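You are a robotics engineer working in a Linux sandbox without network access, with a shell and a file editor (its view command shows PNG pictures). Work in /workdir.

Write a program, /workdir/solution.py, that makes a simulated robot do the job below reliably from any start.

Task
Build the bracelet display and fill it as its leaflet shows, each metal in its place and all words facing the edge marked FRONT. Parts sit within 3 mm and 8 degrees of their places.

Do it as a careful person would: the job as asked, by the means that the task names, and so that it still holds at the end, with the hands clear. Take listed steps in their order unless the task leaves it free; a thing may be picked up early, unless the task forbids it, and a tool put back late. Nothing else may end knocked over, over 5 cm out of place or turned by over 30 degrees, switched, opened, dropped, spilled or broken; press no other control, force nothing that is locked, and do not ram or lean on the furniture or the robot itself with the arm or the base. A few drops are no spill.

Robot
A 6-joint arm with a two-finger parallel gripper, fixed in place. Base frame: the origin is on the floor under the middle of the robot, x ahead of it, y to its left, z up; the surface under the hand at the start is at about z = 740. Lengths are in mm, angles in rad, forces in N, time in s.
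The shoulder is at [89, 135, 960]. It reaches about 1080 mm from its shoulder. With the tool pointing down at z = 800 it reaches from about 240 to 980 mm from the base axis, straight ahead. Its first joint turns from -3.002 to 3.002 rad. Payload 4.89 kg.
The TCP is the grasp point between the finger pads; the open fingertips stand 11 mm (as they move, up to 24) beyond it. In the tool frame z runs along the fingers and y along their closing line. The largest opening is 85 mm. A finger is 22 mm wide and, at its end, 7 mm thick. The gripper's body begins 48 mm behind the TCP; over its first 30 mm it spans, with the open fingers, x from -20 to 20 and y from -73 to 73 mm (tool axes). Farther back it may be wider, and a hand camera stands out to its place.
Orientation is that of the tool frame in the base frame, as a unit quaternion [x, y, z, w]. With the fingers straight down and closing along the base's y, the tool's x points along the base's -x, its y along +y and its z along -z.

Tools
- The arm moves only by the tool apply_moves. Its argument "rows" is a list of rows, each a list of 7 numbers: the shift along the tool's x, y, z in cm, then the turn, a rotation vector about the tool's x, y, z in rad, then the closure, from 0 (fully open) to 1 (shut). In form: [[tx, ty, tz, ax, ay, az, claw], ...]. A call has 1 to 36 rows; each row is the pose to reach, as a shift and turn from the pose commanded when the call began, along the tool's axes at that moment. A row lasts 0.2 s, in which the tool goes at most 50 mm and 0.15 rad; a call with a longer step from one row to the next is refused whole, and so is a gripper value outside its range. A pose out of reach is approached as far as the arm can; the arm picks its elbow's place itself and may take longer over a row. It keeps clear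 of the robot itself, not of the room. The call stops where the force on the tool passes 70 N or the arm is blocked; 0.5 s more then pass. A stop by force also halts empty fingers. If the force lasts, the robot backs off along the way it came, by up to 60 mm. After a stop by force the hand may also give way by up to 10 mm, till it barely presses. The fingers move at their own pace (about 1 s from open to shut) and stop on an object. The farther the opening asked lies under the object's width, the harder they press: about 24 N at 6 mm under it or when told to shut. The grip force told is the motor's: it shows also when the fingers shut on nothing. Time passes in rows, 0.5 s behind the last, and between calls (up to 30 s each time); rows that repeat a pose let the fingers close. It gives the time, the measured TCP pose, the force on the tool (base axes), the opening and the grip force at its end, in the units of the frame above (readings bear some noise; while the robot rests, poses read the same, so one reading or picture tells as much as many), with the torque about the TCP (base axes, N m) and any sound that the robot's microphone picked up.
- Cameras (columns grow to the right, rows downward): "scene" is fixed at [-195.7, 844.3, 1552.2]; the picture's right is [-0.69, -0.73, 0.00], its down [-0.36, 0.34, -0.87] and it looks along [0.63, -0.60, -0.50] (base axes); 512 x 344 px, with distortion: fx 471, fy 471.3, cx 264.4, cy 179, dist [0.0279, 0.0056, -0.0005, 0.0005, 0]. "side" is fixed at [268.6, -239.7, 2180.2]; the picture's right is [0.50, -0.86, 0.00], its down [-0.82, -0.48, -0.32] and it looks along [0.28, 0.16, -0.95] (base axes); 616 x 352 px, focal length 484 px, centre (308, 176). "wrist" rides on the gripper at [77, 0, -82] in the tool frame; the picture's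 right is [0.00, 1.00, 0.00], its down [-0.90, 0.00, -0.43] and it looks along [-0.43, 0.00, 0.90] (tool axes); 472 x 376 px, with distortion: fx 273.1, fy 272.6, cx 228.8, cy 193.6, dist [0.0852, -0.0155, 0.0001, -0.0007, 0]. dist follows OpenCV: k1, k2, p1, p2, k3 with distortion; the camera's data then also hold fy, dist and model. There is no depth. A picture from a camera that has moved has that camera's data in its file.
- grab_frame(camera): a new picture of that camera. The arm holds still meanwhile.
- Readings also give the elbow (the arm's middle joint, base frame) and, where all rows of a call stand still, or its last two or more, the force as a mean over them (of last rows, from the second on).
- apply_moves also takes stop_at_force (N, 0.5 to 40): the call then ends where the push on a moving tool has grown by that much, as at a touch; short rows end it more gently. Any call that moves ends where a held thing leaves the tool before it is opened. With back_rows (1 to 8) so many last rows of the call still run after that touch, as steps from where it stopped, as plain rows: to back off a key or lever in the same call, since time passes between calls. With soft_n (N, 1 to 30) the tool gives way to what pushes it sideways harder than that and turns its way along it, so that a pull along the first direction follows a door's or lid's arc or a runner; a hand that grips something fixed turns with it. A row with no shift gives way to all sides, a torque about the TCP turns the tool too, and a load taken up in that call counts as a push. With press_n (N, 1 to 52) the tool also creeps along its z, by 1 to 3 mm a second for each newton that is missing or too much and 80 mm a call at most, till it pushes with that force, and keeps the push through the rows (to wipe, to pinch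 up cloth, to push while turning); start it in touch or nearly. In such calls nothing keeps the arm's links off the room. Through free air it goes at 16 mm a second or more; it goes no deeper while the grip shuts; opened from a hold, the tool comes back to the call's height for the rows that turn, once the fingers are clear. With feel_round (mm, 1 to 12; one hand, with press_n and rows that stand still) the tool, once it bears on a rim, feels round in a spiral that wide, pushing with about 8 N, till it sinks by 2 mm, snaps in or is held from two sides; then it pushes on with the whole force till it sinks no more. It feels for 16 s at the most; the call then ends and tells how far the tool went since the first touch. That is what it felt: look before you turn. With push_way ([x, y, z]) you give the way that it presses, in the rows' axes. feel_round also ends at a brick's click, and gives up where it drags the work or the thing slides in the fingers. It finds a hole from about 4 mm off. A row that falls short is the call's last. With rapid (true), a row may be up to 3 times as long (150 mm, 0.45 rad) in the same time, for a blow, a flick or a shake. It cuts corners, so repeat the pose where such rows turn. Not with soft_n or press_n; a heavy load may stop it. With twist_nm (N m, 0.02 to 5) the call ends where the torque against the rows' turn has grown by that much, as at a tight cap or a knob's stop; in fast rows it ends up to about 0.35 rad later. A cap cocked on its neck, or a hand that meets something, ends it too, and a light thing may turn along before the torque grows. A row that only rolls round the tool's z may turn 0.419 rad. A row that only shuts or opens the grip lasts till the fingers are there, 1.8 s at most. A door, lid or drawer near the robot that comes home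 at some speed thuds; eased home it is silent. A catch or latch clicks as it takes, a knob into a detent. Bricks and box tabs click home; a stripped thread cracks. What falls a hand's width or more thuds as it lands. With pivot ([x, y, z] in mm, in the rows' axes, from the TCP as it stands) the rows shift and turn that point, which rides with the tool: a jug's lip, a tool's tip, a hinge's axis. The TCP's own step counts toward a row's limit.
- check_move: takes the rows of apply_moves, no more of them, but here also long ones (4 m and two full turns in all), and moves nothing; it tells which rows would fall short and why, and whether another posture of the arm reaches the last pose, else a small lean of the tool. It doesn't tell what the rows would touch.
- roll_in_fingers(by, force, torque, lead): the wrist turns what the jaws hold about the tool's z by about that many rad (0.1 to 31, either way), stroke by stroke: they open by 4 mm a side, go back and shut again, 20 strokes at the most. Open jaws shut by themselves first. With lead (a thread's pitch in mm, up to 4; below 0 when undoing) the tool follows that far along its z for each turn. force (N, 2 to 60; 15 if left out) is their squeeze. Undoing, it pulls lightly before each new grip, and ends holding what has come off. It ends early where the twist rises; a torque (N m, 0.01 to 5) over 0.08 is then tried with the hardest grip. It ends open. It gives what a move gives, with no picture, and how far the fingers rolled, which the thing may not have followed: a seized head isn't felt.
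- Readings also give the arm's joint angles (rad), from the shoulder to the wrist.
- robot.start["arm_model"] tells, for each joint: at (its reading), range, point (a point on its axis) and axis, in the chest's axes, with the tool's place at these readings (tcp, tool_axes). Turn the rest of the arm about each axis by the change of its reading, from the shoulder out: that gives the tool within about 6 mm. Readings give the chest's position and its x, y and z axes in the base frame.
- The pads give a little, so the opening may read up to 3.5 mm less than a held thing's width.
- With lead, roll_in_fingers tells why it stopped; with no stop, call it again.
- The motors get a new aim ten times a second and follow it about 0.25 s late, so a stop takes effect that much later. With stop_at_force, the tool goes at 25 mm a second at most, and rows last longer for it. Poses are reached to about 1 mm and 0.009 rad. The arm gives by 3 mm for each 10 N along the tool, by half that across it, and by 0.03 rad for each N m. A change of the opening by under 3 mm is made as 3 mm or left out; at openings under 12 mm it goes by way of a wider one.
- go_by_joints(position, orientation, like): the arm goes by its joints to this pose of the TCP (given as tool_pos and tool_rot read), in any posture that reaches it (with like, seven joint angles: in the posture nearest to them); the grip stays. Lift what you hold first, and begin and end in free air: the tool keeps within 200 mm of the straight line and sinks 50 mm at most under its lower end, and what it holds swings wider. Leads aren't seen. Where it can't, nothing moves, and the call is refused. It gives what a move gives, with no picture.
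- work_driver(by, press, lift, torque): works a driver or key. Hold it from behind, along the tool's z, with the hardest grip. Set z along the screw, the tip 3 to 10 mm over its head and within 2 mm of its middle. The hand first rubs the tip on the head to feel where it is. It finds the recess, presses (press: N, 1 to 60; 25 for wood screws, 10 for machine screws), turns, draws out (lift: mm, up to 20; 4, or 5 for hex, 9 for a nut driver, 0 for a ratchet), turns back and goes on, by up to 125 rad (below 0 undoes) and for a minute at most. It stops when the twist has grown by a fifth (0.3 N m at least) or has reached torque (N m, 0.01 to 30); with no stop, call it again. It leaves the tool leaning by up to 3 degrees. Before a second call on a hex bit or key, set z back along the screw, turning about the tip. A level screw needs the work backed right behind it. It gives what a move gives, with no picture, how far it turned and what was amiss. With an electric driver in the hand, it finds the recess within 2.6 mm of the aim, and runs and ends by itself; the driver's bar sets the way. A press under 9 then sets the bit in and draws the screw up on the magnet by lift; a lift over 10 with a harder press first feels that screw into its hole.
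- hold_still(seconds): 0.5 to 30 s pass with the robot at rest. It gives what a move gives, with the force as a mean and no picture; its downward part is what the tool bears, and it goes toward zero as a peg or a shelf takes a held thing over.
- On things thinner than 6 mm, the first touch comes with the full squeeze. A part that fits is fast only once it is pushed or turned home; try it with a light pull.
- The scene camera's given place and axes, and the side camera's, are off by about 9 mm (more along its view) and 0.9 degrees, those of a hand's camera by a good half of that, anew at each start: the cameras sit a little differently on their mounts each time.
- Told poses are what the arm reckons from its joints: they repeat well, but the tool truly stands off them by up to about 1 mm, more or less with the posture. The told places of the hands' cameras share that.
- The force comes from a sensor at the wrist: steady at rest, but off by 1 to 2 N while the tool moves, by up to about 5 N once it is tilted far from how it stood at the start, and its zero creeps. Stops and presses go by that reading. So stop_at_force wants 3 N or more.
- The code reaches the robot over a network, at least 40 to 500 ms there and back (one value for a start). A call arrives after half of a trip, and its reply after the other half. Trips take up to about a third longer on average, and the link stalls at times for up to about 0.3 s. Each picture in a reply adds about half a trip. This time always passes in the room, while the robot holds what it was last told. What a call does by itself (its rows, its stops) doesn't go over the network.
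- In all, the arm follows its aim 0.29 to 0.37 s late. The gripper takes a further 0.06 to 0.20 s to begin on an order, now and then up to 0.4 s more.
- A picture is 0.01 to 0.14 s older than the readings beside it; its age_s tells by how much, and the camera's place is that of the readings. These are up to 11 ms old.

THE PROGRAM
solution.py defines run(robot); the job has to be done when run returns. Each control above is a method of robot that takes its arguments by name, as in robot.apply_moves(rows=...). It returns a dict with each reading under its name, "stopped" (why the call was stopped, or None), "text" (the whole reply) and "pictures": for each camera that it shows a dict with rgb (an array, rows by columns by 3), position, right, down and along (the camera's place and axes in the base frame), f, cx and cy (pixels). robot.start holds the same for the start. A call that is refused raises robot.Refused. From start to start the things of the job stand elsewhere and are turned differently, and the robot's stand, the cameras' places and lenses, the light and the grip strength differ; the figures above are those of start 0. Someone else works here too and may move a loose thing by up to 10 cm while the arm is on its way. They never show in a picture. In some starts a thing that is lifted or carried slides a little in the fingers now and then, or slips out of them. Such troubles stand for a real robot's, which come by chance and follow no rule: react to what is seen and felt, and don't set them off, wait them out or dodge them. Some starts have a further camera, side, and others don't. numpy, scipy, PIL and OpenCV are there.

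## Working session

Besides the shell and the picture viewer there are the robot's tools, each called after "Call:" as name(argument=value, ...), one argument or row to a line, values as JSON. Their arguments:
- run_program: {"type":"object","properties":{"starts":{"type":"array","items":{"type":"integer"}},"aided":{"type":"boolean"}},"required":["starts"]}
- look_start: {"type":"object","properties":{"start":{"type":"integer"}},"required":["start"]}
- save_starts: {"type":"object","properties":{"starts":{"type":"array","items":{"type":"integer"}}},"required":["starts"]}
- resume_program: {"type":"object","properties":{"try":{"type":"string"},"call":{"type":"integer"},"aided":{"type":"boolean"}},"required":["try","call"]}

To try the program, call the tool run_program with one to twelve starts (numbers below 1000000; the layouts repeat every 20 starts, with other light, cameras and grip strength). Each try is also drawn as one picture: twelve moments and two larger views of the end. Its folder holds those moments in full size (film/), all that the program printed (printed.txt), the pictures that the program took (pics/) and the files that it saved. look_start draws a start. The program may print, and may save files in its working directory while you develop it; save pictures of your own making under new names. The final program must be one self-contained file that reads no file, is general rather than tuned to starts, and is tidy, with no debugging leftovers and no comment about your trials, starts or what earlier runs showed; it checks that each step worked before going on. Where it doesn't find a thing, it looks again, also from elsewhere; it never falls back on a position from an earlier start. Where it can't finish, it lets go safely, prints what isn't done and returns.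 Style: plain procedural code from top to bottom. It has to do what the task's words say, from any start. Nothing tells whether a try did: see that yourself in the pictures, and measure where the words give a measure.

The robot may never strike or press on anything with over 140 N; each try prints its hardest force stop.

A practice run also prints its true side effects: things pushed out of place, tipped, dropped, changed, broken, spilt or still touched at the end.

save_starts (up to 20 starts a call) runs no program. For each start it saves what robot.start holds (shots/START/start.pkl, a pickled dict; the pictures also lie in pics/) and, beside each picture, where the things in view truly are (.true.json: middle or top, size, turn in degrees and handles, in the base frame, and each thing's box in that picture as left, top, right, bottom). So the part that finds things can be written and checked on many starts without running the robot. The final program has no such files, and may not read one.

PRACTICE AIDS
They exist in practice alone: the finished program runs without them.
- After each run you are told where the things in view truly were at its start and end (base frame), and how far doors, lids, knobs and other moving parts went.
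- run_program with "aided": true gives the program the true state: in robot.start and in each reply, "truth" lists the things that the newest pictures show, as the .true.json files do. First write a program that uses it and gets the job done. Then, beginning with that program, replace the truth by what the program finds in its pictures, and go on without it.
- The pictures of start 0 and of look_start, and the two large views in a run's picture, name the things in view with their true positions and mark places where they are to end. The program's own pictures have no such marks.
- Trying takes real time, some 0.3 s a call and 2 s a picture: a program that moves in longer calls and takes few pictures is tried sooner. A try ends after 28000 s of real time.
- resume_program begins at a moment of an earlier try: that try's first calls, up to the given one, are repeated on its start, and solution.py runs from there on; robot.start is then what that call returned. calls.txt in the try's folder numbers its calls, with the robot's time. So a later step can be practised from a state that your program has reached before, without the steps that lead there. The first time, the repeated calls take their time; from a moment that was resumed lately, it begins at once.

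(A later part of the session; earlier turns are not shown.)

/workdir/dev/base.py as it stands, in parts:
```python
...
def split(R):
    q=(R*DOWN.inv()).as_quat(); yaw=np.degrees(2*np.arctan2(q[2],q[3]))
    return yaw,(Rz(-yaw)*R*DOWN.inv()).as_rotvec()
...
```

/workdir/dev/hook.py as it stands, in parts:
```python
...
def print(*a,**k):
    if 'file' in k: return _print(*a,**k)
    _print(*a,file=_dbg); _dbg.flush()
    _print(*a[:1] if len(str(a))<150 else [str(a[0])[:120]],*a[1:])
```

Call:
run_program(
  starts=[20,62,63,64,65,67,68,69,70,71,72,78],
)

```text
start 20: the program ran to its end; ended at 2002 s after 989 calls; force stops 0; side effects: none; picture: runs/038_start20/film.png
truly, at the start (base frame, mm): display plinth middle [667.0, -17.0, 749.0], turned -169.0 degrees; stepped side middle [758.0, 305.0, 815.0], turned -8.0 degrees; cuff former middle [715.0, -235.0, 761.0], turned -90.0 degrees; aluminium wide cuff middle [573.0, -235.0, 755.0], turned -90.0 degrees; stepped side middle [799.0, 299.0, 815.0], turned -8.0 degrees; cuff former middle [715.0, -325.0, 761.0], turned -90.0 degrees; brass wide cuff middle [563.0, -359.0, 755.0], turned -123.0 degrees; cuff former middle [720.0, -432.0, 761.0], turned 9.0 degrees; cuff former middle [813.0, -447.0, 761.0], turned -25.0 degrees; display step middle [647.0, 319.0, 766.0], turned -98.0 degrees; cuff former middle [785.0, -235.0, 761.0], turned -90.0 degrees; copper wide cuff middle [643.0, -415.0, 755.0], turned -90.0 degrees; display step middle [567.0, 330.0, 766.0], turned -98.0 degrees; cuff former middle [785.0, -325.0, 761.0], turned -90.0 degrees; aluminium wide cuff middle [643.0, -235.0, 755.0], turned -90.0 degrees; brass wide cuff middle [643.0, -325.0, 755.0],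 turned -90.0 degrees
truly, at the end (base frame, mm): display plinth middle [667.0, -17.0, 749.0], turned -169.0 degrees; stepped side middle [778.0, 4.0, 809.0], turned -170.0 degrees; cuff former middle [605.0, -52.0, 842.0], turned -169.0 degrees; aluminium wide cuff middle [723.0, 54.0, 800.0], turned -169.0 degrees; stepped side middle [556.0, -38.0, 809.0], turned -169.0 degrees; cuff former middle [672.0, -39.0, 842.0], turned -169.0 degrees; brass wide cuff middle [656.0, 42.0, 800.0], turned -169.0 degrees; cuff former middle [724.0, 52.0, 806.0], turned 11.0 degrees; cuff former middle [590.0, 27.0, 806.0], turned 11.0 degrees; display step middle [672.0, -39.0, 828.0], turned -169.0 degrees; cuff former middle [657.0, 40.0, 806.0], turned -169.0 degrees; copper wide cuff middle [738.0, -24.0, 836.0], turned -170.0 degrees; display step middle [657.0, 40.0, 792.0], turned -169.0 degrees; cuff former middle [739.0, -26.0, 842.0], turned -169.0 degrees; aluminium wide cuff middle [671.0, -37.0, 836.0], turned -169.0 degrees; brass wide cuff middle [604.0, -49.0, 836.0], turned -168.0 degrees
The display is built and filled.

start 62: the program ran to its end; ended at 2165 s after 1184 calls; force stops 0; side effects: none; picture: runs/038_start62/film.png
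truly, at the start (base frame, mm): display plinth middle [680.0, -121.0, 749.0], turned 82.0 degrees; stepped side middle [761.0, 217.0, 815.0], turned -2.0 degrees; cuff former middle [715.0, -335.0, 761.0], turned -90.0 degrees; aluminium wide cuff middle [470.0, -321.0, 747.0], turned -10.0 degrees; stepped side middle [803.0, 216.0, 815.0], turned -2.0 degrees; cuff former middle [715.0, -425.0, 761.0], turned -90.0 degrees; brass wide cuff middle [558.0, -512.0, 755.0], turned -44.0 degrees; cuff former middle [715.0, -515.0, 761.0], turned -90.0 degrees; cuff former middle [785.0, -515.0, 761.0], turned -90.0 degrees; display step middle [649.0, 220.0, 766.0], turned -92.0 degrees; cuff former middle [816.0, -339.0, 761.0], turned 91.0 degrees; copper wide cuff middle [643.0, -515.0, 755.0], turned -90.0 degrees; display step middle [569.0, 223.0, 766.0], turned -92.0 degrees; cuff former middle [818.0, -435.0, 761.0], turned 23.0 degrees; aluminium wide cuff middle [621.0, -323.0, 755.0], turned -80.0 degrees; brass wide cuff middle [643.0, -425.0, 755.0], turned -90.0 degrees
truly, at the end (base frame, mm): display plinth middle [680.0, -121.0, 749.0], turned 82.0 degrees; stepped side middle [695.0, -9.0, 809.0], turned 82.0 degrees; cuff former middle [728.0, -195.0, 806.0], turned 83.0 degrees; aluminium wide cuff middle [730.0, -196.0, 800.0], turned 85.0 degrees; stepped side middle [665.0, -233.0, 809.0], turned 82.0 degrees; cuff former middle [746.0, -60.0, 806.0], turned 83.0 degrees; brass wide cuff middle [669.0, -50.0, 836.0], turned 82.0 degrees; cuff former middle [657.0, -117.0, 842.0], turned 82.0 degrees; cuff former middle [666.0, -50.0, 842.0], turned 82.0 degrees; display step middle [657.0, -117.0, 828.0], turned -98.0 degrees; cuff former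 middle [649.0, -185.0, 842.0], turned -97.0 degrees; copper wide cuff middle [651.0, -185.0, 836.0], turned 81.0 degrees; display step middle [737.0, -128.0, 792.0], turned 82.0 degrees; cuff former middle [737.0, -128.0, 806.0], turned -98.0 degrees; aluminium wide cuff middle [660.0, -118.0, 836.0], turned 82.0 degrees; brass wide cuff middle [740.0, -128.0, 800.0], turned 83.0 degrees
The step slipped out of the fingers.
The step slipped out of the fingers.
The display is built and filled.

start 63: the program ran to its end; ended at 1719 s after 991 calls; force stops 0; side effects: none; picture: runs/038_start63/film.png
truly, at the start (base frame, mm): display plinth middle [538.0, 424.0, 749.0], turned 21.0 degrees; stepped side middle [396.0, 748.0, 815.0], turned 46.0 degrees; cuff former middle [743.0, 336.0, 761.0], turned -46.0 degrees; aluminium wide cuff middle [664.0, 189.0, 755.0], turned -179.0 degrees; stepped side middle [425.0, 778.0, 815.0], turned 46.0 degrees; cuff former middle [806.0, 271.0, 761.0], turned -46.0 degrees; brass wide cuff middle [648.0, 40.0, 747.0], turned -158.0 degrees; cuff former middle [868.0, 206.0, 761.0], turned -46.0 degrees; cuff former middle [928.0, 242.0, 761.0], turned 47.0 degrees; display step middle [318.0, 667.0, 766.0], turned -44.0 degrees; cuff former middle [794.0, 384.0, 761.0], turned -46.0 degrees; copper wide cuff middle [816.0, 156.0, 755.0], turned -46.0 degrees; display step middle [262.0, 610.0, 766.0], turned -44.0 degrees; cuff former middle [856.0, 319.0, 761.0], turned -46.0 degrees; aluminium wide cuff middle [691.0, 286.0, 755.0], turned -46.0 degrees; brass wide cuff middle [754.0, 221.0, 755.0], turned -46.0 degrees
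truly, at the end (base frame, mm): display plinth middle [538.0, 424.0, 749.0], turned 21.0 degrees; stepped side middle [644.0, 466.0, 809.0], turned 22.0 degrees; cuff former middle [560.0, 371.0, 806.0], turned -159.0 degrees; aluminium wide cuff middle [498.0, 346.0, 800.0], turned 22.0 degrees; stepped side middle [433.0, 384.0, 809.0], turned 22.0 degrees; cuff former middle [497.0, 347.0, 806.0], turned -159.0 degrees; brass wide cuff middle [561.0, 370.0, 800.0], turned 21.0 degrees; cuff former middle [594.0, 471.0, 842.0], turned -158.0 degrees; cuff former middle [531.0, 446.0, 842.0], turned 22.0 degrees; display step middle [531.0, 446.0, 828.0], turned -159.0 degrees; cuff former middle [468.0, 421.0, 842.0], turned -159.0 degrees; copper wide cuff middle [625.0, 394.0, 800.0], turned 21.0 degrees; display step middle [560.0, 371.0, 792.0], turned -159.0 degrees; cuff former middle [624.0, 396.0, 806.0], turned -158.0 degrees; aluminium wide cuff middle [532.0, 444.0, 836.0], turned 22.0 degrees; brass wide cuff middle [595.0, 469.0, 836.0], turned 22.0 degrees
The display is built and filled.

start 64: the program ran to its end; ended at 2000 s after 1192 calls; force stops 0; side effects: none; picture: runs/038_start64/film.png
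truly, at the start (base frame, mm): display plinth middle [422.0, 489.0, 749.0], turned -43.0 degrees; stepped side middle [282.0, 796.0, 815.0], turned 48.0 degrees; cuff former middle [665.0, 353.0, 761.0], turned -75.0 degrees; aluminium wide cuff middle [433.0, 256.0, 747.0], turned 96.0 degrees; stepped side middle [310.0, 828.0, 815.0], turned 48.0 degrees; cuff former middle [752.0, 264.0, 761.0], turned 171.0 degrees; brass wide cuff middle [539.0, 142.0, 747.0], turned -74.0 degrees; cuff former middle [798.0, 198.0, 758.0], turned -50.0 degrees; cuff former middle [828.0, 314.0, 761.0], turned 76.0 degrees; display step middle [207.0, 713.0, 766.0], turned -42.0 degrees; cuff former middle [686.0, 424.0, 761.0], turned -45.0 degrees; copper wide cuff middle [713.0, 196.0, 755.0], turned -45.0 degrees; display step middle [154.0, 654.0, 766.0], turned -42.0 degrees; cuff former middle [750.0, 360.0, 761.0], turned -45.0 degrees; aluminium wide cuff middle [586.0, 324.0, 755.0], turned -45.0 degrees; brass wide cuff middle [620.0, 236.0, 755.0], turned -145.0 degrees
truly, at the end (base frame, mm): display plinth middle [422.0, 489.0, 749.0], turned -43.0 degrees; stepped side middle [506.0, 412.0, 809.0], turned -43.0 degrees; cuff former middle [438.0, 505.0, 842.0], turned 138.0 degrees; aluminium wide cuff middle [332.0, 490.0, 800.0], turned -41.0 degrees; stepped side middle [339.0, 565.0, 809.0], turned -43.0 degrees; cuff former middle [387.0, 551.0, 842.0], turned 138.0 degrees; brass wide cuff middle [381.0, 445.0, 800.0], turned -42.0 degrees; cuff former middle [488.0, 459.0, 842.0], turned 139.0 degrees; cuff former middle [434.0, 400.0, 806.0], turned -43.0 degrees; display step middle [438.0, 505.0, 828.0], turned -43.0 degrees; cuff former middle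 [333.0, 492.0, 806.0], turned 138.0 degrees; copper wide cuff middle [432.0, 399.0, 800.0], turned -45.0 degrees; display step middle [383.0, 446.0, 792.0], turned 137.0 degrees; cuff former middle [383.0, 446.0, 806.0], turned 138.0 degrees; aluminium wide cuff middle [436.0, 503.0, 836.0], turned -42.0 degrees; brass wide cuff middle [486.0, 458.0, 836.0], turned -40.0 degrees
The cuff slipped out of the fingers.
The cuff slipped out of the fingers.
The display is built and filled.

start 65: the program ran to its end; ended at 2308 s after 1215 calls; force stops 0; side effects: none; picture: runs/038_start65/film.png
truly, at the start (base frame, mm): display plinth middle [481.0, 475.0, 749.0], turned -43.0 degrees; stepped side middle [372.0, 776.0, 815.0], turned 45.0 degrees; cuff former middle [692.0, 400.0, 761.0], turned -168.0 degrees; aluminium wide cuff middle [575.0, 243.0, 753.0], turned -118.0 degrees; stepped side middle [402.0, 806.0, 815.0], turned 45.0 degrees; cuff former middle [771.0, 311.0, 761.0], turned -45.0 degrees; brass wide cuff middle [634.0, 172.0, 752.0], turned 74.0 degrees; cuff former middle [843.0, 236.0, 761.0], turned -39.0 degrees; cuff former middle [884.0, 297.0, 761.0], turned -45.0 degrees; display step middle [293.0, 697.0, 766.0], turned -45.0 degrees; cuff former middle [759.0, 447.0, 761.0], turned 27.0 degrees; copper wide cuff middle [783.0, 197.0, 755.0], turned -45.0 degrees; display step middle [237.0, 640.0, 766.0], turned -45.0 degrees; cuff former middle [820.0, 361.0, 761.0], turned -45.0 degrees; aluminium wide cuff middle [656.0, 324.0, 755.0], turned -45.0 degrees; brass wide cuff middle [720.0, 260.0, 755.0], turned -45.0 degrees
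truly, at the end (base frame, mm): display plinth middle [481.0, 475.0, 749.0], turned -43.0 degrees; stepped side middle [399.0, 552.0, 809.0], turned -43.0 degrees; cuff former middle [496.0, 491.0, 842.0], turned 137.0 degrees; aluminium wide cuff middle [495.0, 490.0, 836.0], turned -43.0 degrees; stepped side middle [564.0, 398.0, 809.0], turned -43.0 degrees; cuff former middle [442.0, 433.0, 806.0], turned 137.0 degrees; brass wide cuff middle [545.0, 445.0, 836.0], turned -41.0 degrees; cuff former middle [492.0, 387.0, 806.0], turned 137.0 degrees; cuff former middle [392.0, 480.0, 806.0], turned 137.0 degrees; display step middle [496.0, 492.0, 828.0], turned 137.0 degrees; cuff former middle [546.0, 446.0, 842.0], turned -43.0 degrees; copper wide cuff middle [444.0, 537.0, 836.0], turned -44.0 degrees; display step middle [442.0, 433.0, 792.0], turned 137.0 degrees; cuff former middle [446.0, 538.0, 842.0], turned 137.0 degrees; aluminium wide cuff middle [392.0, 478.0, 800.0], turned -43.0 degrees; brass wide cuff middle [440.0, 432.0, 800.0], turned -43.0 degrees
The former slipped out of the fingers.
The cuff slipped out of the fingers.
The display is built and filled.

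start 67: the program ran to its end; ended at 2216 s after 1109 calls; force stops 0; side effects: none; picture: runs/038_start67/film.png
truly, at the start (base frame, mm): display plinth middle [441.0, 469.0, 749.0], turned -44.0 degrees; stepped side middle [282.0, 790.0, 815.0], turned 44.0 degrees; cuff former middle [636.0, 375.0, 761.0], turned -45.0 degrees; aluminium wide cuff middle [464.0, 177.0, 747.0], turned 15.0 degrees; stepped side middle [313.0, 819.0, 815.0], turned 44.0 degrees; cuff former middle [700.0, 311.0, 761.0], turned -45.0 degrees; brass wide cuff middle [391.0, 256.0, 747.0], turned 22.0 degrees; cuff former middle [810.0, 213.0, 758.0], turned 93.0 degrees; cuff former middle [859.0, 315.0, 759.0], turned 86.0 degrees; display step middle [202.0, 712.0, 766.0], turned -46.0 degrees; cuff former middle [662.0, 483.0, 758.0], turned -80.0 degrees; copper wide cuff middle [713.0, 196.0, 755.0], turned -45.0 degrees; display step middle [144.0, 656.0, 766.0], turned -46.0 degrees; cuff former middle [784.0, 356.0, 761.0], turned -59.0 degrees; aluminium wide cuff middle [541.0, 280.0, 755.0], turned 176.0 degrees; brass wide cuff middle [649.0, 260.0, 755.0], turned -45.0 degrees
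truly, at the end (base frame, mm): display plinth middle [441.0, 469.0, 749.0], turned -44.0 degrees; stepped side middle [523.0, 391.0, 809.0], turned -44.0 degrees; cuff former middle [353.0, 475.0, 806.0], turned 137.0 degrees; aluminium wide cuff middle [351.0, 473.0, 800.0], turned -42.0 degrees; stepped side middle [360.0, 547.0, 809.0], turned -44.0 degrees; cuff former middle [451.0, 380.0, 806.0], turned 136.0 degrees; brass wide cuff middle [401.0, 426.0, 800.0], turned -45.0 degrees; cuff former middle [506.0, 439.0, 842.0], turned -45.0 degrees; cuff former middle [407.0, 533.0, 842.0], turned -44.0 degrees; display step middle [457.0, 486.0, 828.0], turned 136.0 degrees; cuff former middle [457.0, 486.0, 842.0], turned -44.0 degrees; copper wide cuff middle [405.0, 531.0, 836.0], turned -44.0 degrees; display step middle [402.0, 428.0, 792.0], turned 136.0 degrees; cuff former middle [402.0, 428.0, 806.0], turned 135.0 degrees; aluminium wide cuff middle [456.0, 485.0, 836.0], turned -44.0 degrees; brass wide cuff middle [504.0, 437.0, 836.0], turned -45.0 degrees
The former slipped out of the fingers.
The display is built and filled.

start 68: the program ran to its end; ended at 2780 s after 1477 calls; force stops 0; side effects: none; picture: runs/038_start68/film.png
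truly, at the start (base frame, mm): display plinth middle [488.0, 460.0, 749.0], turned -45.0 degrees; stepped side middle [345.0, 727.0, 815.0], turned 43.0 degrees; cuff former middle [638.0, 344.0, 761.0], turned 171.0 degrees; aluminium wide cuff middle [568.0, 69.0, 747.0], turned -5.0 degrees; stepped side middle [376.0, 756.0, 815.0], turned 43.0 degrees; cuff former middle [734.0, 272.0, 761.0], turned -46.0 degrees; brass wide cuff middle [466.0, 175.0, 747.0], turned -158.0 degrees; cuff former middle [797.0, 208.0, 761.0], turned -46.0 degrees; cuff former middle [901.0, 230.0, 759.0], turned -176.0 degrees; display step middle [263.0, 651.0, 766.0], turned -47.0 degrees; cuff former middle [721.0, 385.0, 761.0], turned -46.0 degrees; copper wide cuff middle [772.0, 139.0, 755.0], turned -72.0 degrees; display step middle [204.0, 597.0, 766.0], turned -47.0 degrees; cuff former middle [818.0, 287.0, 761.0], turned -135.0 degrees; aluminium wide cuff middle [592.0, 249.0, 755.0], turned 10.0 degrees; brass wide cuff middle [642.0, 197.0, 755.0], turned -136.0 degrees
truly, at the end (base frame, mm): display plinth middle [488.0, 459.0, 749.0], turned -45.0 degrees; stepped side middle [568.0, 380.0, 809.0], turned -45.0 degrees; cuff former middle [496.0, 371.0, 806.0], turned -45.0 degrees; aluminium wide cuff middle [501.0, 473.0, 836.0], turned -45.0 degrees; stepped side middle [408.0, 539.0, 809.0], turned -45.0 degrees; cuff former middle [456.0, 524.0, 842.0], turned 136.0 degrees; brass wide cuff middle [446.0, 417.0, 800.0], turned -46.0 degrees; cuff former middle [504.0, 475.0, 842.0], turned 135.0 degrees; cuff former middle [552.0, 427.0, 842.0], turned -45.0 degrees; display step middle [504.0, 475.0, 828.0], turned 135.0 degrees; cuff former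 middle [447.0, 418.0, 806.0], turned 135.0 degrees; copper wide cuff middle [495.0, 369.0, 800.0], turned -43.0 degrees; display step middle [447.0, 419.0, 792.0], turned 135.0 degrees; cuff former middle [399.0, 467.0, 806.0], turned 135.0 degrees; aluminium wide cuff middle [397.0, 466.0, 800.0], turned -45.0 degrees; brass wide cuff middle [550.0, 425.0, 836.0], turned -45.0 degrees
The cuff slipped out of the fingers.
The cuff slipped out of the fingers.
The cuff slipped out of the fingers.
The display is built and filled.

start 69: the program ran to its end; ended at 1666 s after 1010 calls; force stops 0; side effects: none; picture: runs/038_start69/film.png
truly, at the start (base frame, mm): display plinth middle [522.0, 498.0, 749.0], turned -52.0 degrees; stepped side middle [354.0, 796.0, 815.0], turned 53.0 degrees; cuff former middle [707.0, 375.0, 761.0], turned -45.0 degrees; aluminium wide cuff middle [583.0, 145.0, 747.0], turned -103.0 degrees; stepped side middle [380.0, 829.0, 815.0], turned 53.0 degrees; cuff former middle [771.0, 311.0, 761.0], turned -45.0 degrees; brass wide cuff middle [670.0, 211.0, 755.0], turned -45.0 degrees; cuff former middle [849.0, 232.0, 761.0], turned -112.0 degrees; cuff former middle [943.0, 305.0, 758.0], turned 132.0 degrees; display step middle [286.0, 707.0, 766.0], turned -37.0 degrees; cuff former middle [757.0, 424.0, 761.0], turned -45.0 degrees; copper wide cuff middle [783.0, 196.0, 755.0], turned -45.0 degrees; display step middle [238.0, 643.0, 766.0], turned -37.0 degrees; cuff former middle [855.0, 354.0, 761.0], turned -105.0 degrees; aluminium wide cuff middle [656.0, 324.0, 755.0], turned -45.0 degrees; brass wide cuff middle [720.0, 260.0, 755.0], turned -45.0 degrees
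truly, at the end (base frame, mm): display plinth middle [522.0, 498.0, 749.0], turned -52.0 degrees; stepped side middle [592.0, 409.0, 809.0], turned -52.0 degrees; cuff former middle [539.0, 512.0, 842.0], turned 129.0 degrees; aluminium wide cuff middle [435.0, 514.0, 800.0], turned -51.0 degrees; stepped side middle [453.0, 587.0, 809.0], turned -52.0 degrees; cuff former middle [477.0, 463.0, 806.0], turned 129.0 degrees; brass wide cuff middle [580.0, 457.0, 836.0], turned -53.0 degrees; cuff former middle [435.0, 516.0, 806.0], turned -52.0 degrees; cuff former middle [582.0, 458.0, 842.0], turned -53.0 degrees; display step middle [540.0, 512.0, 828.0], turned 128.0 degrees; cuff former middle [498.0, 565.0, 842.0], turned -52.0 degrees; copper wide cuff middle [517.0, 408.0, 800.0], turned -52.0 degrees; display step middle [477.0, 462.0, 792.0], turned 128.0 degrees; cuff former middle [519.0, 409.0, 806.0], turned 129.0 degrees; aluminium wide cuff middle [537.0, 510.0, 836.0], turned -51.0 degrees; brass wide cuff middle [475.0, 462.0, 800.0], turned -53.0 degrees
The display is built and filled.

start 70: the program ran to its end; ended at 2746 s after 1429 calls; force stops 0; side effects: none; picture: runs/038_start70/film.png
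truly, at the start (base frame, mm): display plinth middle [470.0, 433.0, 749.0], turned -42.0 degrees; stepped side middle [316.0, 765.0, 815.0], turned 54.0 degrees; cuff former middle [672.0, 339.0, 761.0], turned -45.0 degrees; aluminium wide cuff middle [529.0, 132.0, 747.0], turned -101.0 degrees; stepped side middle [341.0, 799.0, 815.0], turned 54.0 degrees; cuff former middle [718.0, 277.0, 761.0], turned -56.0 degrees; brass wide cuff middle [611.0, 28.0, 747.0], turned 148.0 degrees; cuff former middle [829.0, 181.0, 761.0], turned -25.0 degrees; cuff former middle [893.0, 264.0, 761.0], turned 19.0 degrees; display step middle [250.0, 674.0, 766.0], turned -36.0 degrees; cuff former middle [758.0, 390.0, 761.0], turned 121.0 degrees; copper wide cuff middle [748.0, 161.0, 755.0], turned -45.0 degrees; display step middle [203.0, 610.0, 766.0], turned -36.0 degrees; cuff former middle [818.0, 305.0, 761.0], turned -48.0 degrees; aluminium wide cuff middle [591.0, 262.0, 755.0], turned 173.0 degrees; brass wide cuff middle [684.0, 225.0, 755.0], turned -45.0 degrees
truly, at the end (base frame, mm): display plinth middle [470.0, 432.0, 749.0], turned -42.0 degrees; stepped side middle [553.0, 356.0, 809.0], turned -43.0 degrees; cuff former middle [430.0, 391.0, 806.0], turned 137.0 degrees; aluminium wide cuff middle [378.0, 435.0, 800.0], turned -41.0 degrees; stepped side middle [387.0, 509.0, 809.0], turned -43.0 degrees; cuff former middle [534.0, 404.0, 842.0], turned 137.0 degrees; brass wide cuff middle [429.0, 389.0, 800.0], turned -43.0 degrees; cuff former middle [484.0, 450.0, 842.0], turned 137.0 degrees; cuff former middle [480.0, 345.0, 806.0], turned -43.0 degrees; display step middle [484.0, 450.0, 828.0], turned -43.0 degrees; cuff former middle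 [434.0, 496.0, 842.0], turned -43.0 degrees; copper wide cuff middle [433.0, 496.0, 836.0], turned -46.0 degrees; display step middle [430.0, 391.0, 792.0], turned 137.0 degrees; cuff former middle [380.0, 437.0, 806.0], turned 137.0 degrees; aluminium wide cuff middle [483.0, 448.0, 836.0], turned -43.0 degrees; brass wide cuff middle [533.0, 402.0, 836.0], turned -42.0 degrees
The step slipped out of the fingers.
The cuff slipped out of the fingers.
The display is built and filled.

start 71: the program ran to its end; ended at 1704 s after 1066 calls; force stops 0; side effects: none; picture: runs/038_start71/film.png
truly, at the start (base frame, mm): display plinth middle [575.0, 361.0, 749.0], turned 43.0 degrees; stepped side middle [406.0, 675.0, 815.0], turned 45.0 degrees; cuff former middle [721.0, 294.0, 761.0], turned -11.0 degrees; aluminium wide cuff middle [638.0, 34.0, 747.0], turned 25.0 degrees; stepped side middle [435.0, 705.0, 815.0], turned 45.0 degrees; cuff former middle [806.0, 205.0, 761.0], turned -45.0 degrees; brass wide cuff middle [706.0, 105.0, 755.0], turned -45.0 degrees; cuff former middle [870.0, 141.0, 761.0], turned -45.0 degrees; cuff former middle [928.0, 220.0, 761.0], turned -112.0 degrees; display step middle [327.0, 596.0, 766.0], turned -45.0 degrees; cuff former middle [795.0, 346.0, 761.0], turned 137.0 degrees; copper wide cuff middle [847.0, 66.0, 755.0], turned -114.0 degrees; display step middle [270.0, 539.0, 766.0], turned -45.0 degrees; cuff former middle [871.0, 274.0, 761.0], turned -75.0 degrees; aluminium wide cuff middle [639.0, 210.0, 755.0], turned 121.0 degrees; brass wide cuff middle [738.0, 151.0, 755.0], turned 135.0 degrees
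truly, at the end (base frame, mm): display plinth middle [575.0, 361.0, 749.0], turned 43.0 degrees; stepped side middle [659.0, 437.0, 809.0], turned 43.0 degrees; cuff former middle [559.0, 377.0, 842.0], turned -138.0 degrees; aluminium wide cuff middle [561.0, 375.0, 836.0], turned 43.0 degrees; stepped side middle [492.0, 284.0, 809.0], turned 43.0 degrees; cuff former middle [664.0, 365.0, 806.0], turned -137.0 degrees; brass wide cuff middle [611.0, 422.0, 836.0], turned 42.0 degrees; cuff former middle [510.0, 331.0, 842.0], turned -137.0 degrees; cuff former middle [610.0, 423.0, 842.0], turned 44.0 degrees; display step middle [560.0, 377.0, 828.0], turned -137.0 degrees; cuff former middle [614.0, 319.0, 806.0], turned 43.0 degrees; copper wide cuff middle [665.0, 364.0, 800.0], turned 43.0 degrees; display step middle [614.0, 319.0, 792.0], turned -137.0 degrees; cuff former middle [564.0, 273.0, 806.0], turned -137.0 degrees; aluminium wide cuff middle [566.0, 272.0, 800.0], turned 43.0 degrees; brass wide cuff middle [616.0, 317.0, 800.0], turned 43.0 degrees
The former slipped out of the fingers.
The display is built and filled.

start 72: the program ran to its end; ended at 1531 s after 988 calls; force stops 0; side effects: none; picture: runs/038_start72/film.png
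truly, at the start (base frame, mm): display plinth middle [522.0, 420.0, 749.0], turned -35.0 degrees; stepped side middle [337.0, 734.0, 815.0], turned 54.0 degrees; cuff former middle [707.0, 304.0, 761.0], turned -45.0 degrees; aluminium wide cuff middle [607.0, 204.0, 755.0], turned -45.0 degrees; stepped side middle [362.0, 769.0, 815.0], turned 54.0 degrees; cuff former middle [771.0, 240.0, 761.0], turned -45.0 degrees; brass wide cuff middle [490.0, 190.0, 747.0], turned 72.0 degrees; cuff former middle [747.0, 13.0, 759.0], turned -151.0 degrees; cuff former middle [915.0, 255.0, 759.0], turned 9.0 degrees; display step middle [273.0, 643.0, 766.0], turned -36.0 degrees; cuff former middle [757.0, 354.0, 761.0], turned -45.0 degrees; copper wide cuff middle [783.0, 126.0, 755.0], turned -45.0 degrees; display step middle [226.0, 578.0, 766.0], turned -36.0 degrees; cuff former middle [882.0, 145.0, 759.0], turned -12.0 degrees; aluminium wide cuff middle [656.0, 253.0, 755.0], turned -45.0 degrees; brass wide cuff middle [720.0, 189.0, 755.0], turned -45.0 degrees
truly, at the end (base frame, mm): display plinth middle [522.0, 420.0, 749.0], turned -35.0 degrees; stepped side middle [614.0, 355.0, 809.0], turned -36.0 degrees; cuff former middle [489.0, 373.0, 806.0], turned 145.0 degrees; aluminium wide cuff middle [431.0, 411.0, 800.0], turned -35.0 degrees; stepped side middle [430.0, 486.0, 809.0], turned -35.0 degrees; cuff former middle [433.0, 412.0, 806.0], turned 144.0 degrees; brass wide cuff middle [487.0, 372.0, 800.0], turned -35.0 degrees; cuff former middle [590.0, 400.0, 842.0], turned -35.0 degrees; cuff former middle [479.0, 478.0, 842.0], turned 144.0 degrees; display step middle [535.0, 439.0, 828.0], turned 145.0 degrees; cuff former middle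 [544.0, 334.0, 806.0], turned 145.0 degrees; copper wide cuff middle [477.0, 476.0, 836.0], turned -36.0 degrees; display step middle [489.0, 373.0, 792.0], turned 145.0 degrees; cuff former middle [535.0, 439.0, 842.0], turned -35.0 degrees; aluminium wide cuff middle [533.0, 437.0, 836.0], turned -34.0 degrees; brass wide cuff middle [589.0, 398.0, 836.0], turned -36.0 degrees
The display is built and filled.

start 78: the program ran to its end; ended at 1892 s after 1068 calls; force stops 0; side effects: none; picture: runs/038_start78/film.png
truly, at the start (base frame, mm): display plinth middle [512.0, -488.0, 749.0], turned 122.0 degrees; stepped side middle [803.0, -346.0, 815.0], turned -51.0 degrees; cuff former middle [410.0, -672.0, 761.0], turned -135.0 degrees; aluminium wide cuff middle [305.0, -553.0, 755.0], turned 27.0 degrees; stepped side middle [829.0, -378.0, 815.0], turned -51.0 degrees; cuff former middle [347.0, -735.0, 761.0], turned -135.0 degrees; brass wide cuff middle [162.0, -573.0, 747.0], turned -87.0 degrees; cuff former middle [283.0, -799.0, 761.0], turned -135.0 degrees; cuff former middle [333.0, -848.0, 761.0], turned -135.0 degrees; display step middle [732.0, -259.0, 766.0], turned -141.0 degrees; cuff former middle [460.0, -721.0, 761.0], turned -135.0 degrees; copper wide cuff middle [164.0, -708.0, 755.0], turned -82.0 degrees; display step middle [682.0, -197.0, 766.0], turned -141.0 degrees; cuff former middle [399.0, -809.0, 761.0], turned -101.0 degrees; aluminium wide cuff middle [359.0, -621.0, 755.0], turned -135.0 degrees; brass wide cuff middle [296.0, -684.0, 755.0], turned -135.0 degrees
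truly, at the end (base frame, mm): display plinth middle [512.0, -489.0, 749.0], turned 122.0 degrees; stepped side middle [452.0, -393.0, 809.0], turned 122.0 degrees; cuff former middle [530.0, -559.0, 842.0], turned 123.0 degrees; aluminium wide cuff middle [600.0, -514.0, 800.0], turned 123.0 degrees; stepped side middle [573.0, -585.0, 809.0], turned 122.0 degrees; cuff former middle [598.0, -515.0, 806.0], turned 123.0 degrees; brass wide cuff middle [563.0, -457.0, 800.0], turned 122.0 degrees; cuff former middle [562.0, -458.0, 806.0], turned 123.0 degrees; cuff former middle [493.0, -502.0, 842.0], turned 122.0 degrees; display step middle [493.0, -501.0, 828.0], turned 122.0 degrees; cuff former middle [457.0, -444.0, 842.0], turned 122.0 degrees; copper wide cuff middle [527.0, -400.0, 800.0], turned 124.0 degrees; display step middle [561.0, -458.0, 792.0], turned 122.0 degrees; cuff former middle [525.0, -401.0, 806.0], turned 122.0 degrees; aluminium wide cuff middle [495.0, -501.0, 836.0], turned 122.0 degrees; brass wide cuff middle [459.0, -443.0, 836.0], turned 122.0 degrees
The display is built and filled.
```

```bash
cd /workdir/dev; cat > chk38.py <<'E'
import numpy as np
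D={20:"P 667 -17 749 -169;S 778 4 809 -170;F 605 -52 842 -169;A 723 54 800 -169;S 556 -38 809 -169;F 672 -39 842 -169;B 656 42 800 -169;F 724 52 806 11;F 590 27 806 11;T 672 -39 828 -169;F 657 40 806 -169;C 738 -24 836 -170;T 657 40 792 -169;F 739 -26 842 -169;A 671 -37 836 -169;B 604 -49 836 -168",
62:"P 680 -121 749 82;S 695 -9 809 82;F 728 -195 806 83;A 730 -196 800 85;S 665 -233 809 82;F 746 -60 806 83;B 669 -50 836 82;F 657 -117 842 82;F 666 -50 842 82;T 657 -117 828 -98;F 649 -185 842 -97;C 651 -185 836 81;T 737 -128 792 82;F 737 -128 806 -98;A 660 -118 836 82;B 740 -128 800 83",
63:"P 538 424 749 21;S 644 466 809 22;F 560 371 806 -159;A 498 346 800 22;S 433 384 809 22;F 497 347 806 -159;B 561 370 800 21;F 594 471 842 -158;F 531 446 842 22;T 531 446 828 -159;F 468 421 842 -159;C 625 394 800 21;T 560 371 792 -159;F 624 396 806 -158;A 532 444 836 22;B 595 469 836 22",
64:"P 422 489 749 -43;S 506 412 809 -43;F 438 505 842 138;A 332 490 800 -41;S 339 565 809 -43;F 387 551 842 138;B 381 445 800 -42;F 488 459 842 139;F 434 400 806 -43;T 438 505 828 -43;F 333 492 806 138;C 432 399 800 -45;T 383 446 792 137;F 383 446 806 138;A 436 503 836 -42;B 486 458 836 -40",
65:"P 481 475 749 -43;S 399 552 809 -43;F 496 491 842 137;A 495 490 836 -43;S 564 398 809 -43;F 442 433 806 137;B 545 445 836 -41;F 492 387 806 137;F 392 480 806 137;T 496 492 828 137;F 546 446 842 -43;C 444 537 836 -44;T 442 433 792 137;F 446 538 842 137;A 392 478 800 -43;B 440 432 800 -43",
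67:"P 441 469 749 -44;S 523 391 809 -44;F 353 475 806 137;A 351 473 800 -42;S 360 547 809 -44;F 451 380 806 136;B 401 426 800 -45;F 506 439 842 -45;F 407 533 842 -44;T 457 486 828 136;F 457 486 842 -44;C 405 531 836 -44;T 402 428 792 136;F 402 428 806 135;A 456 485 836 -44;B 504 437 836 -45",
68:"P 488 459 749 -45;S 568 380 809 -45;F 496 371 806 -45;A 501 473 836 -45;S 408 539 809 -45;F 456 524 842 136;B 446 417 800 -46;F 504 475 842 135;F 552 427 842 -45;T 504 475 828 135;F 447 418 806 135;C 495 369 800 -43;T 447 419 792 135;F 399 467 806 135;A 397 466 800 -45;B 550 425 836 -45",
69:"P 522 498 749 -52;S 592 409 809 -52;F 539 512 842 129;A 435 514 800 -51;S 453 587 809 -52;F 477 463 806 129;B 580 457 836 -53;F 435 516 806 -52;F 582 458 842 -53;T 540 512 828 128;F 498 565 842 -52;C 517 408 800 -52;T 477 462 792 128;F 519 409 806 129;A 537 510 836 -51;B 475 462 800 -53",
70:"P 470 432 749 -42;S 553 356 809 -43;F 430 391 806 137;A 378 435 800 -41;S 387 509 809 -43;F 534 404 842 137;B 429 389 800 -43;F 484 450 842 137;F 480 345 806 -43;T 484 450 828 -43;F 434 496 842 -43;C 433 496 836 -46;T 430 391 792 137;F 380 437 806 137;A 483 448 836 -43;B 533 402 836 -42",
71:"P 575 361 749 43;S 659 437 809 43;F 559 377 842 -138;A 561 375 836 43;S 492 284 809 43;F 664 365 806 -137;B 611 422 836 42;F 510 331 842 -137;F 610 423 842 44;T 560 377 828 -137;F 614 319 806 43;C 665 364 800 43;T 614 319 792 -137;F 564 273 806 -137;A 566 272 800 43;B 616 317 800 43",
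72:"P 522 420 749 -35;S 614 355 809 -36;F 489 373 806 145;A 431 411 800 -35;S 430 486 809 -35;F 433 412 806 144;B 487 372 800 -35;F 590 400 842 -35;F 479 478 842 144;T 535 439 828 145;F 544 334 806 145;C 477 476 836 -36;T 489 373 792 145;F 535 439 842 -35;A 533 437 836 -34;B 589 398 836 -36",
78:"P 512 -489 749 122;S 452 -393 809 122;F 530 -559 842 123;A 600 -514 800 123;S 573 -585 809 122;F 598 -515 806 123;B 563 -457 800 122;F 562 -458 806 123;F 493 -502 842 122;T 493 -501 828 122;F 457 -444 842 122;C 527 -400 800 124;T 561 -458 792 122;F 525 -401 806 122;A 495 -501 836 122;B 459 -443 836 122"}
lo,up,g=-57.5,22.5,-1.85  # a cuff's box middle lies ahead of its oval's centre, because of the gap
W={'S':[(-113,0,809),(113,0,809)],'T':[(0,lo,792),(0,up,828)],'F':[(x,y,z) for x in(-68,0,68) for y,z in((lo,806),(up,842))],
'A':[(-68,lo+g,800),(0,up+g,836)],'B':[(0,lo+g,800),(68,up+g,836)],'C':[(68,lo+g,800),(-68,up+g,836)]}
for s,t in D.items():
    R=[(x.split()[0],np.array(x.split()[1:],float)) for x in t.split(';')]; P=R[0][1]; a=np.radians(P[3]); M=np.array([[np.cos(a),np.sin(a)],[-np.sin(a),np.cos(a)]]); o=[]
    for k,v in R[1:]:
        q=np.r_[M@(v[:2]-P[:2]),v[2]]; m=180 if k in 'FT' else 360; w=min(W[k],key=lambda w:np.linalg.norm(q-w))
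        o.append((np.linalg.norm(q-w),abs((v[3]-P[3]+m/2)%m-m/2),k,(q-w).round(1)))
    b=max(o,key=lambda x:x[0]); print(s,'max %.1f mm'%b[0],b[2],b[3],'max %.0f deg'%max(x[1] for x in o),'steps',[x[3][:2] for x in o if x[2]=='T'])
E
python3 chk38.py; ls ../runs/038_start70/pics | tail -8; python3 - <<'E'
import glob,cv2,numpy as np
I=[]
for s in (20,62,63,64,65,67,68,69,70,71,72,78):
    f=sorted(glob.glob(f'/workdir/runs/038_start{s}/pics/*wrist.png'),key=lambda p:int(p.split('/')[-1].split('_')[0]))
    im=cv2.imread(f[-3]); cv2.putText(im,f'{s} {f[-3].split("/")[-1]}',(5,368),0,.55,(0,255,255),2); I.append(im)
cv2.imwrite('/workdir/pics/a.png',np.vstack([np.hstack(I[i:i+4]) for i in (0,4,8)]))
E
```

```text
20 max 1.3 mm F [-1.1  0.6  0. ] max 1 deg steps [array([-0.7,  0. ]), array([-1.1, -0.4])]
62 max 1.8 mm B [ 1.4 -1.   0. ] max 3 deg steps [array([0.8, 0.8]), array([1. , 0.1])]
63 max 2.8 mm A [2.7 0.9 0. ] max 1 deg steps [array([1.3, 0.5]), array([1.5, 0.1])]
64 max 2.0 mm A [ 1.5 -1.3  0. ] max 3 deg steps [array([0.8, 0.1]), array([ 0.8, -0.5])]
65 max 1.4 mm C [-1.3 -0.5  0. ] max 2 deg steps [array([-0.6,  0.2]), array([0.1, 0.2])]
67 max 1.4 mm C [-1.  -1.1  0. ] max 2 deg steps [array([-0.3,  0.8]), array([0.4, 0.9])]
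68 max 1.7 mm A [-0.7 -1.6  0. ] max 2 deg steps [array([0. , 0.1]), array([-0.7,  0.2])]
69 max 1.9 mm A [1.8 0.6 0. ] max 1 deg steps [array([0. , 0.3]), array([ 0.7, -0.1])]
70 max 3.2 mm C [-2.3  2.2  0. ] max 4 deg steps [array([-1.6,  0.2]), array([-2.3,  0.3])]
71 max 1.7 mm S [ 0.3 -1.7  0. ] max 1 deg steps [array([-0.1, -0.6]), array([-0.1,  0.2])]
72 max 1.4 mm A [-1.4 -0.2  0. ] max 1 deg steps [array([-0.2,  0.5]), array([-0.1,  0.1])]
78 max 2.0 mm A [ 0.2 -2.   0. ] max 2 deg steps [array([-0.1, -0. ]), array([ 0.3, -0.5])]
973_wrist.json
973_wrist.png
977_wrist.json
977_wrist.png
992_wrist.json
992_wrist.png
996_wrist.json
996_wrist.png
```

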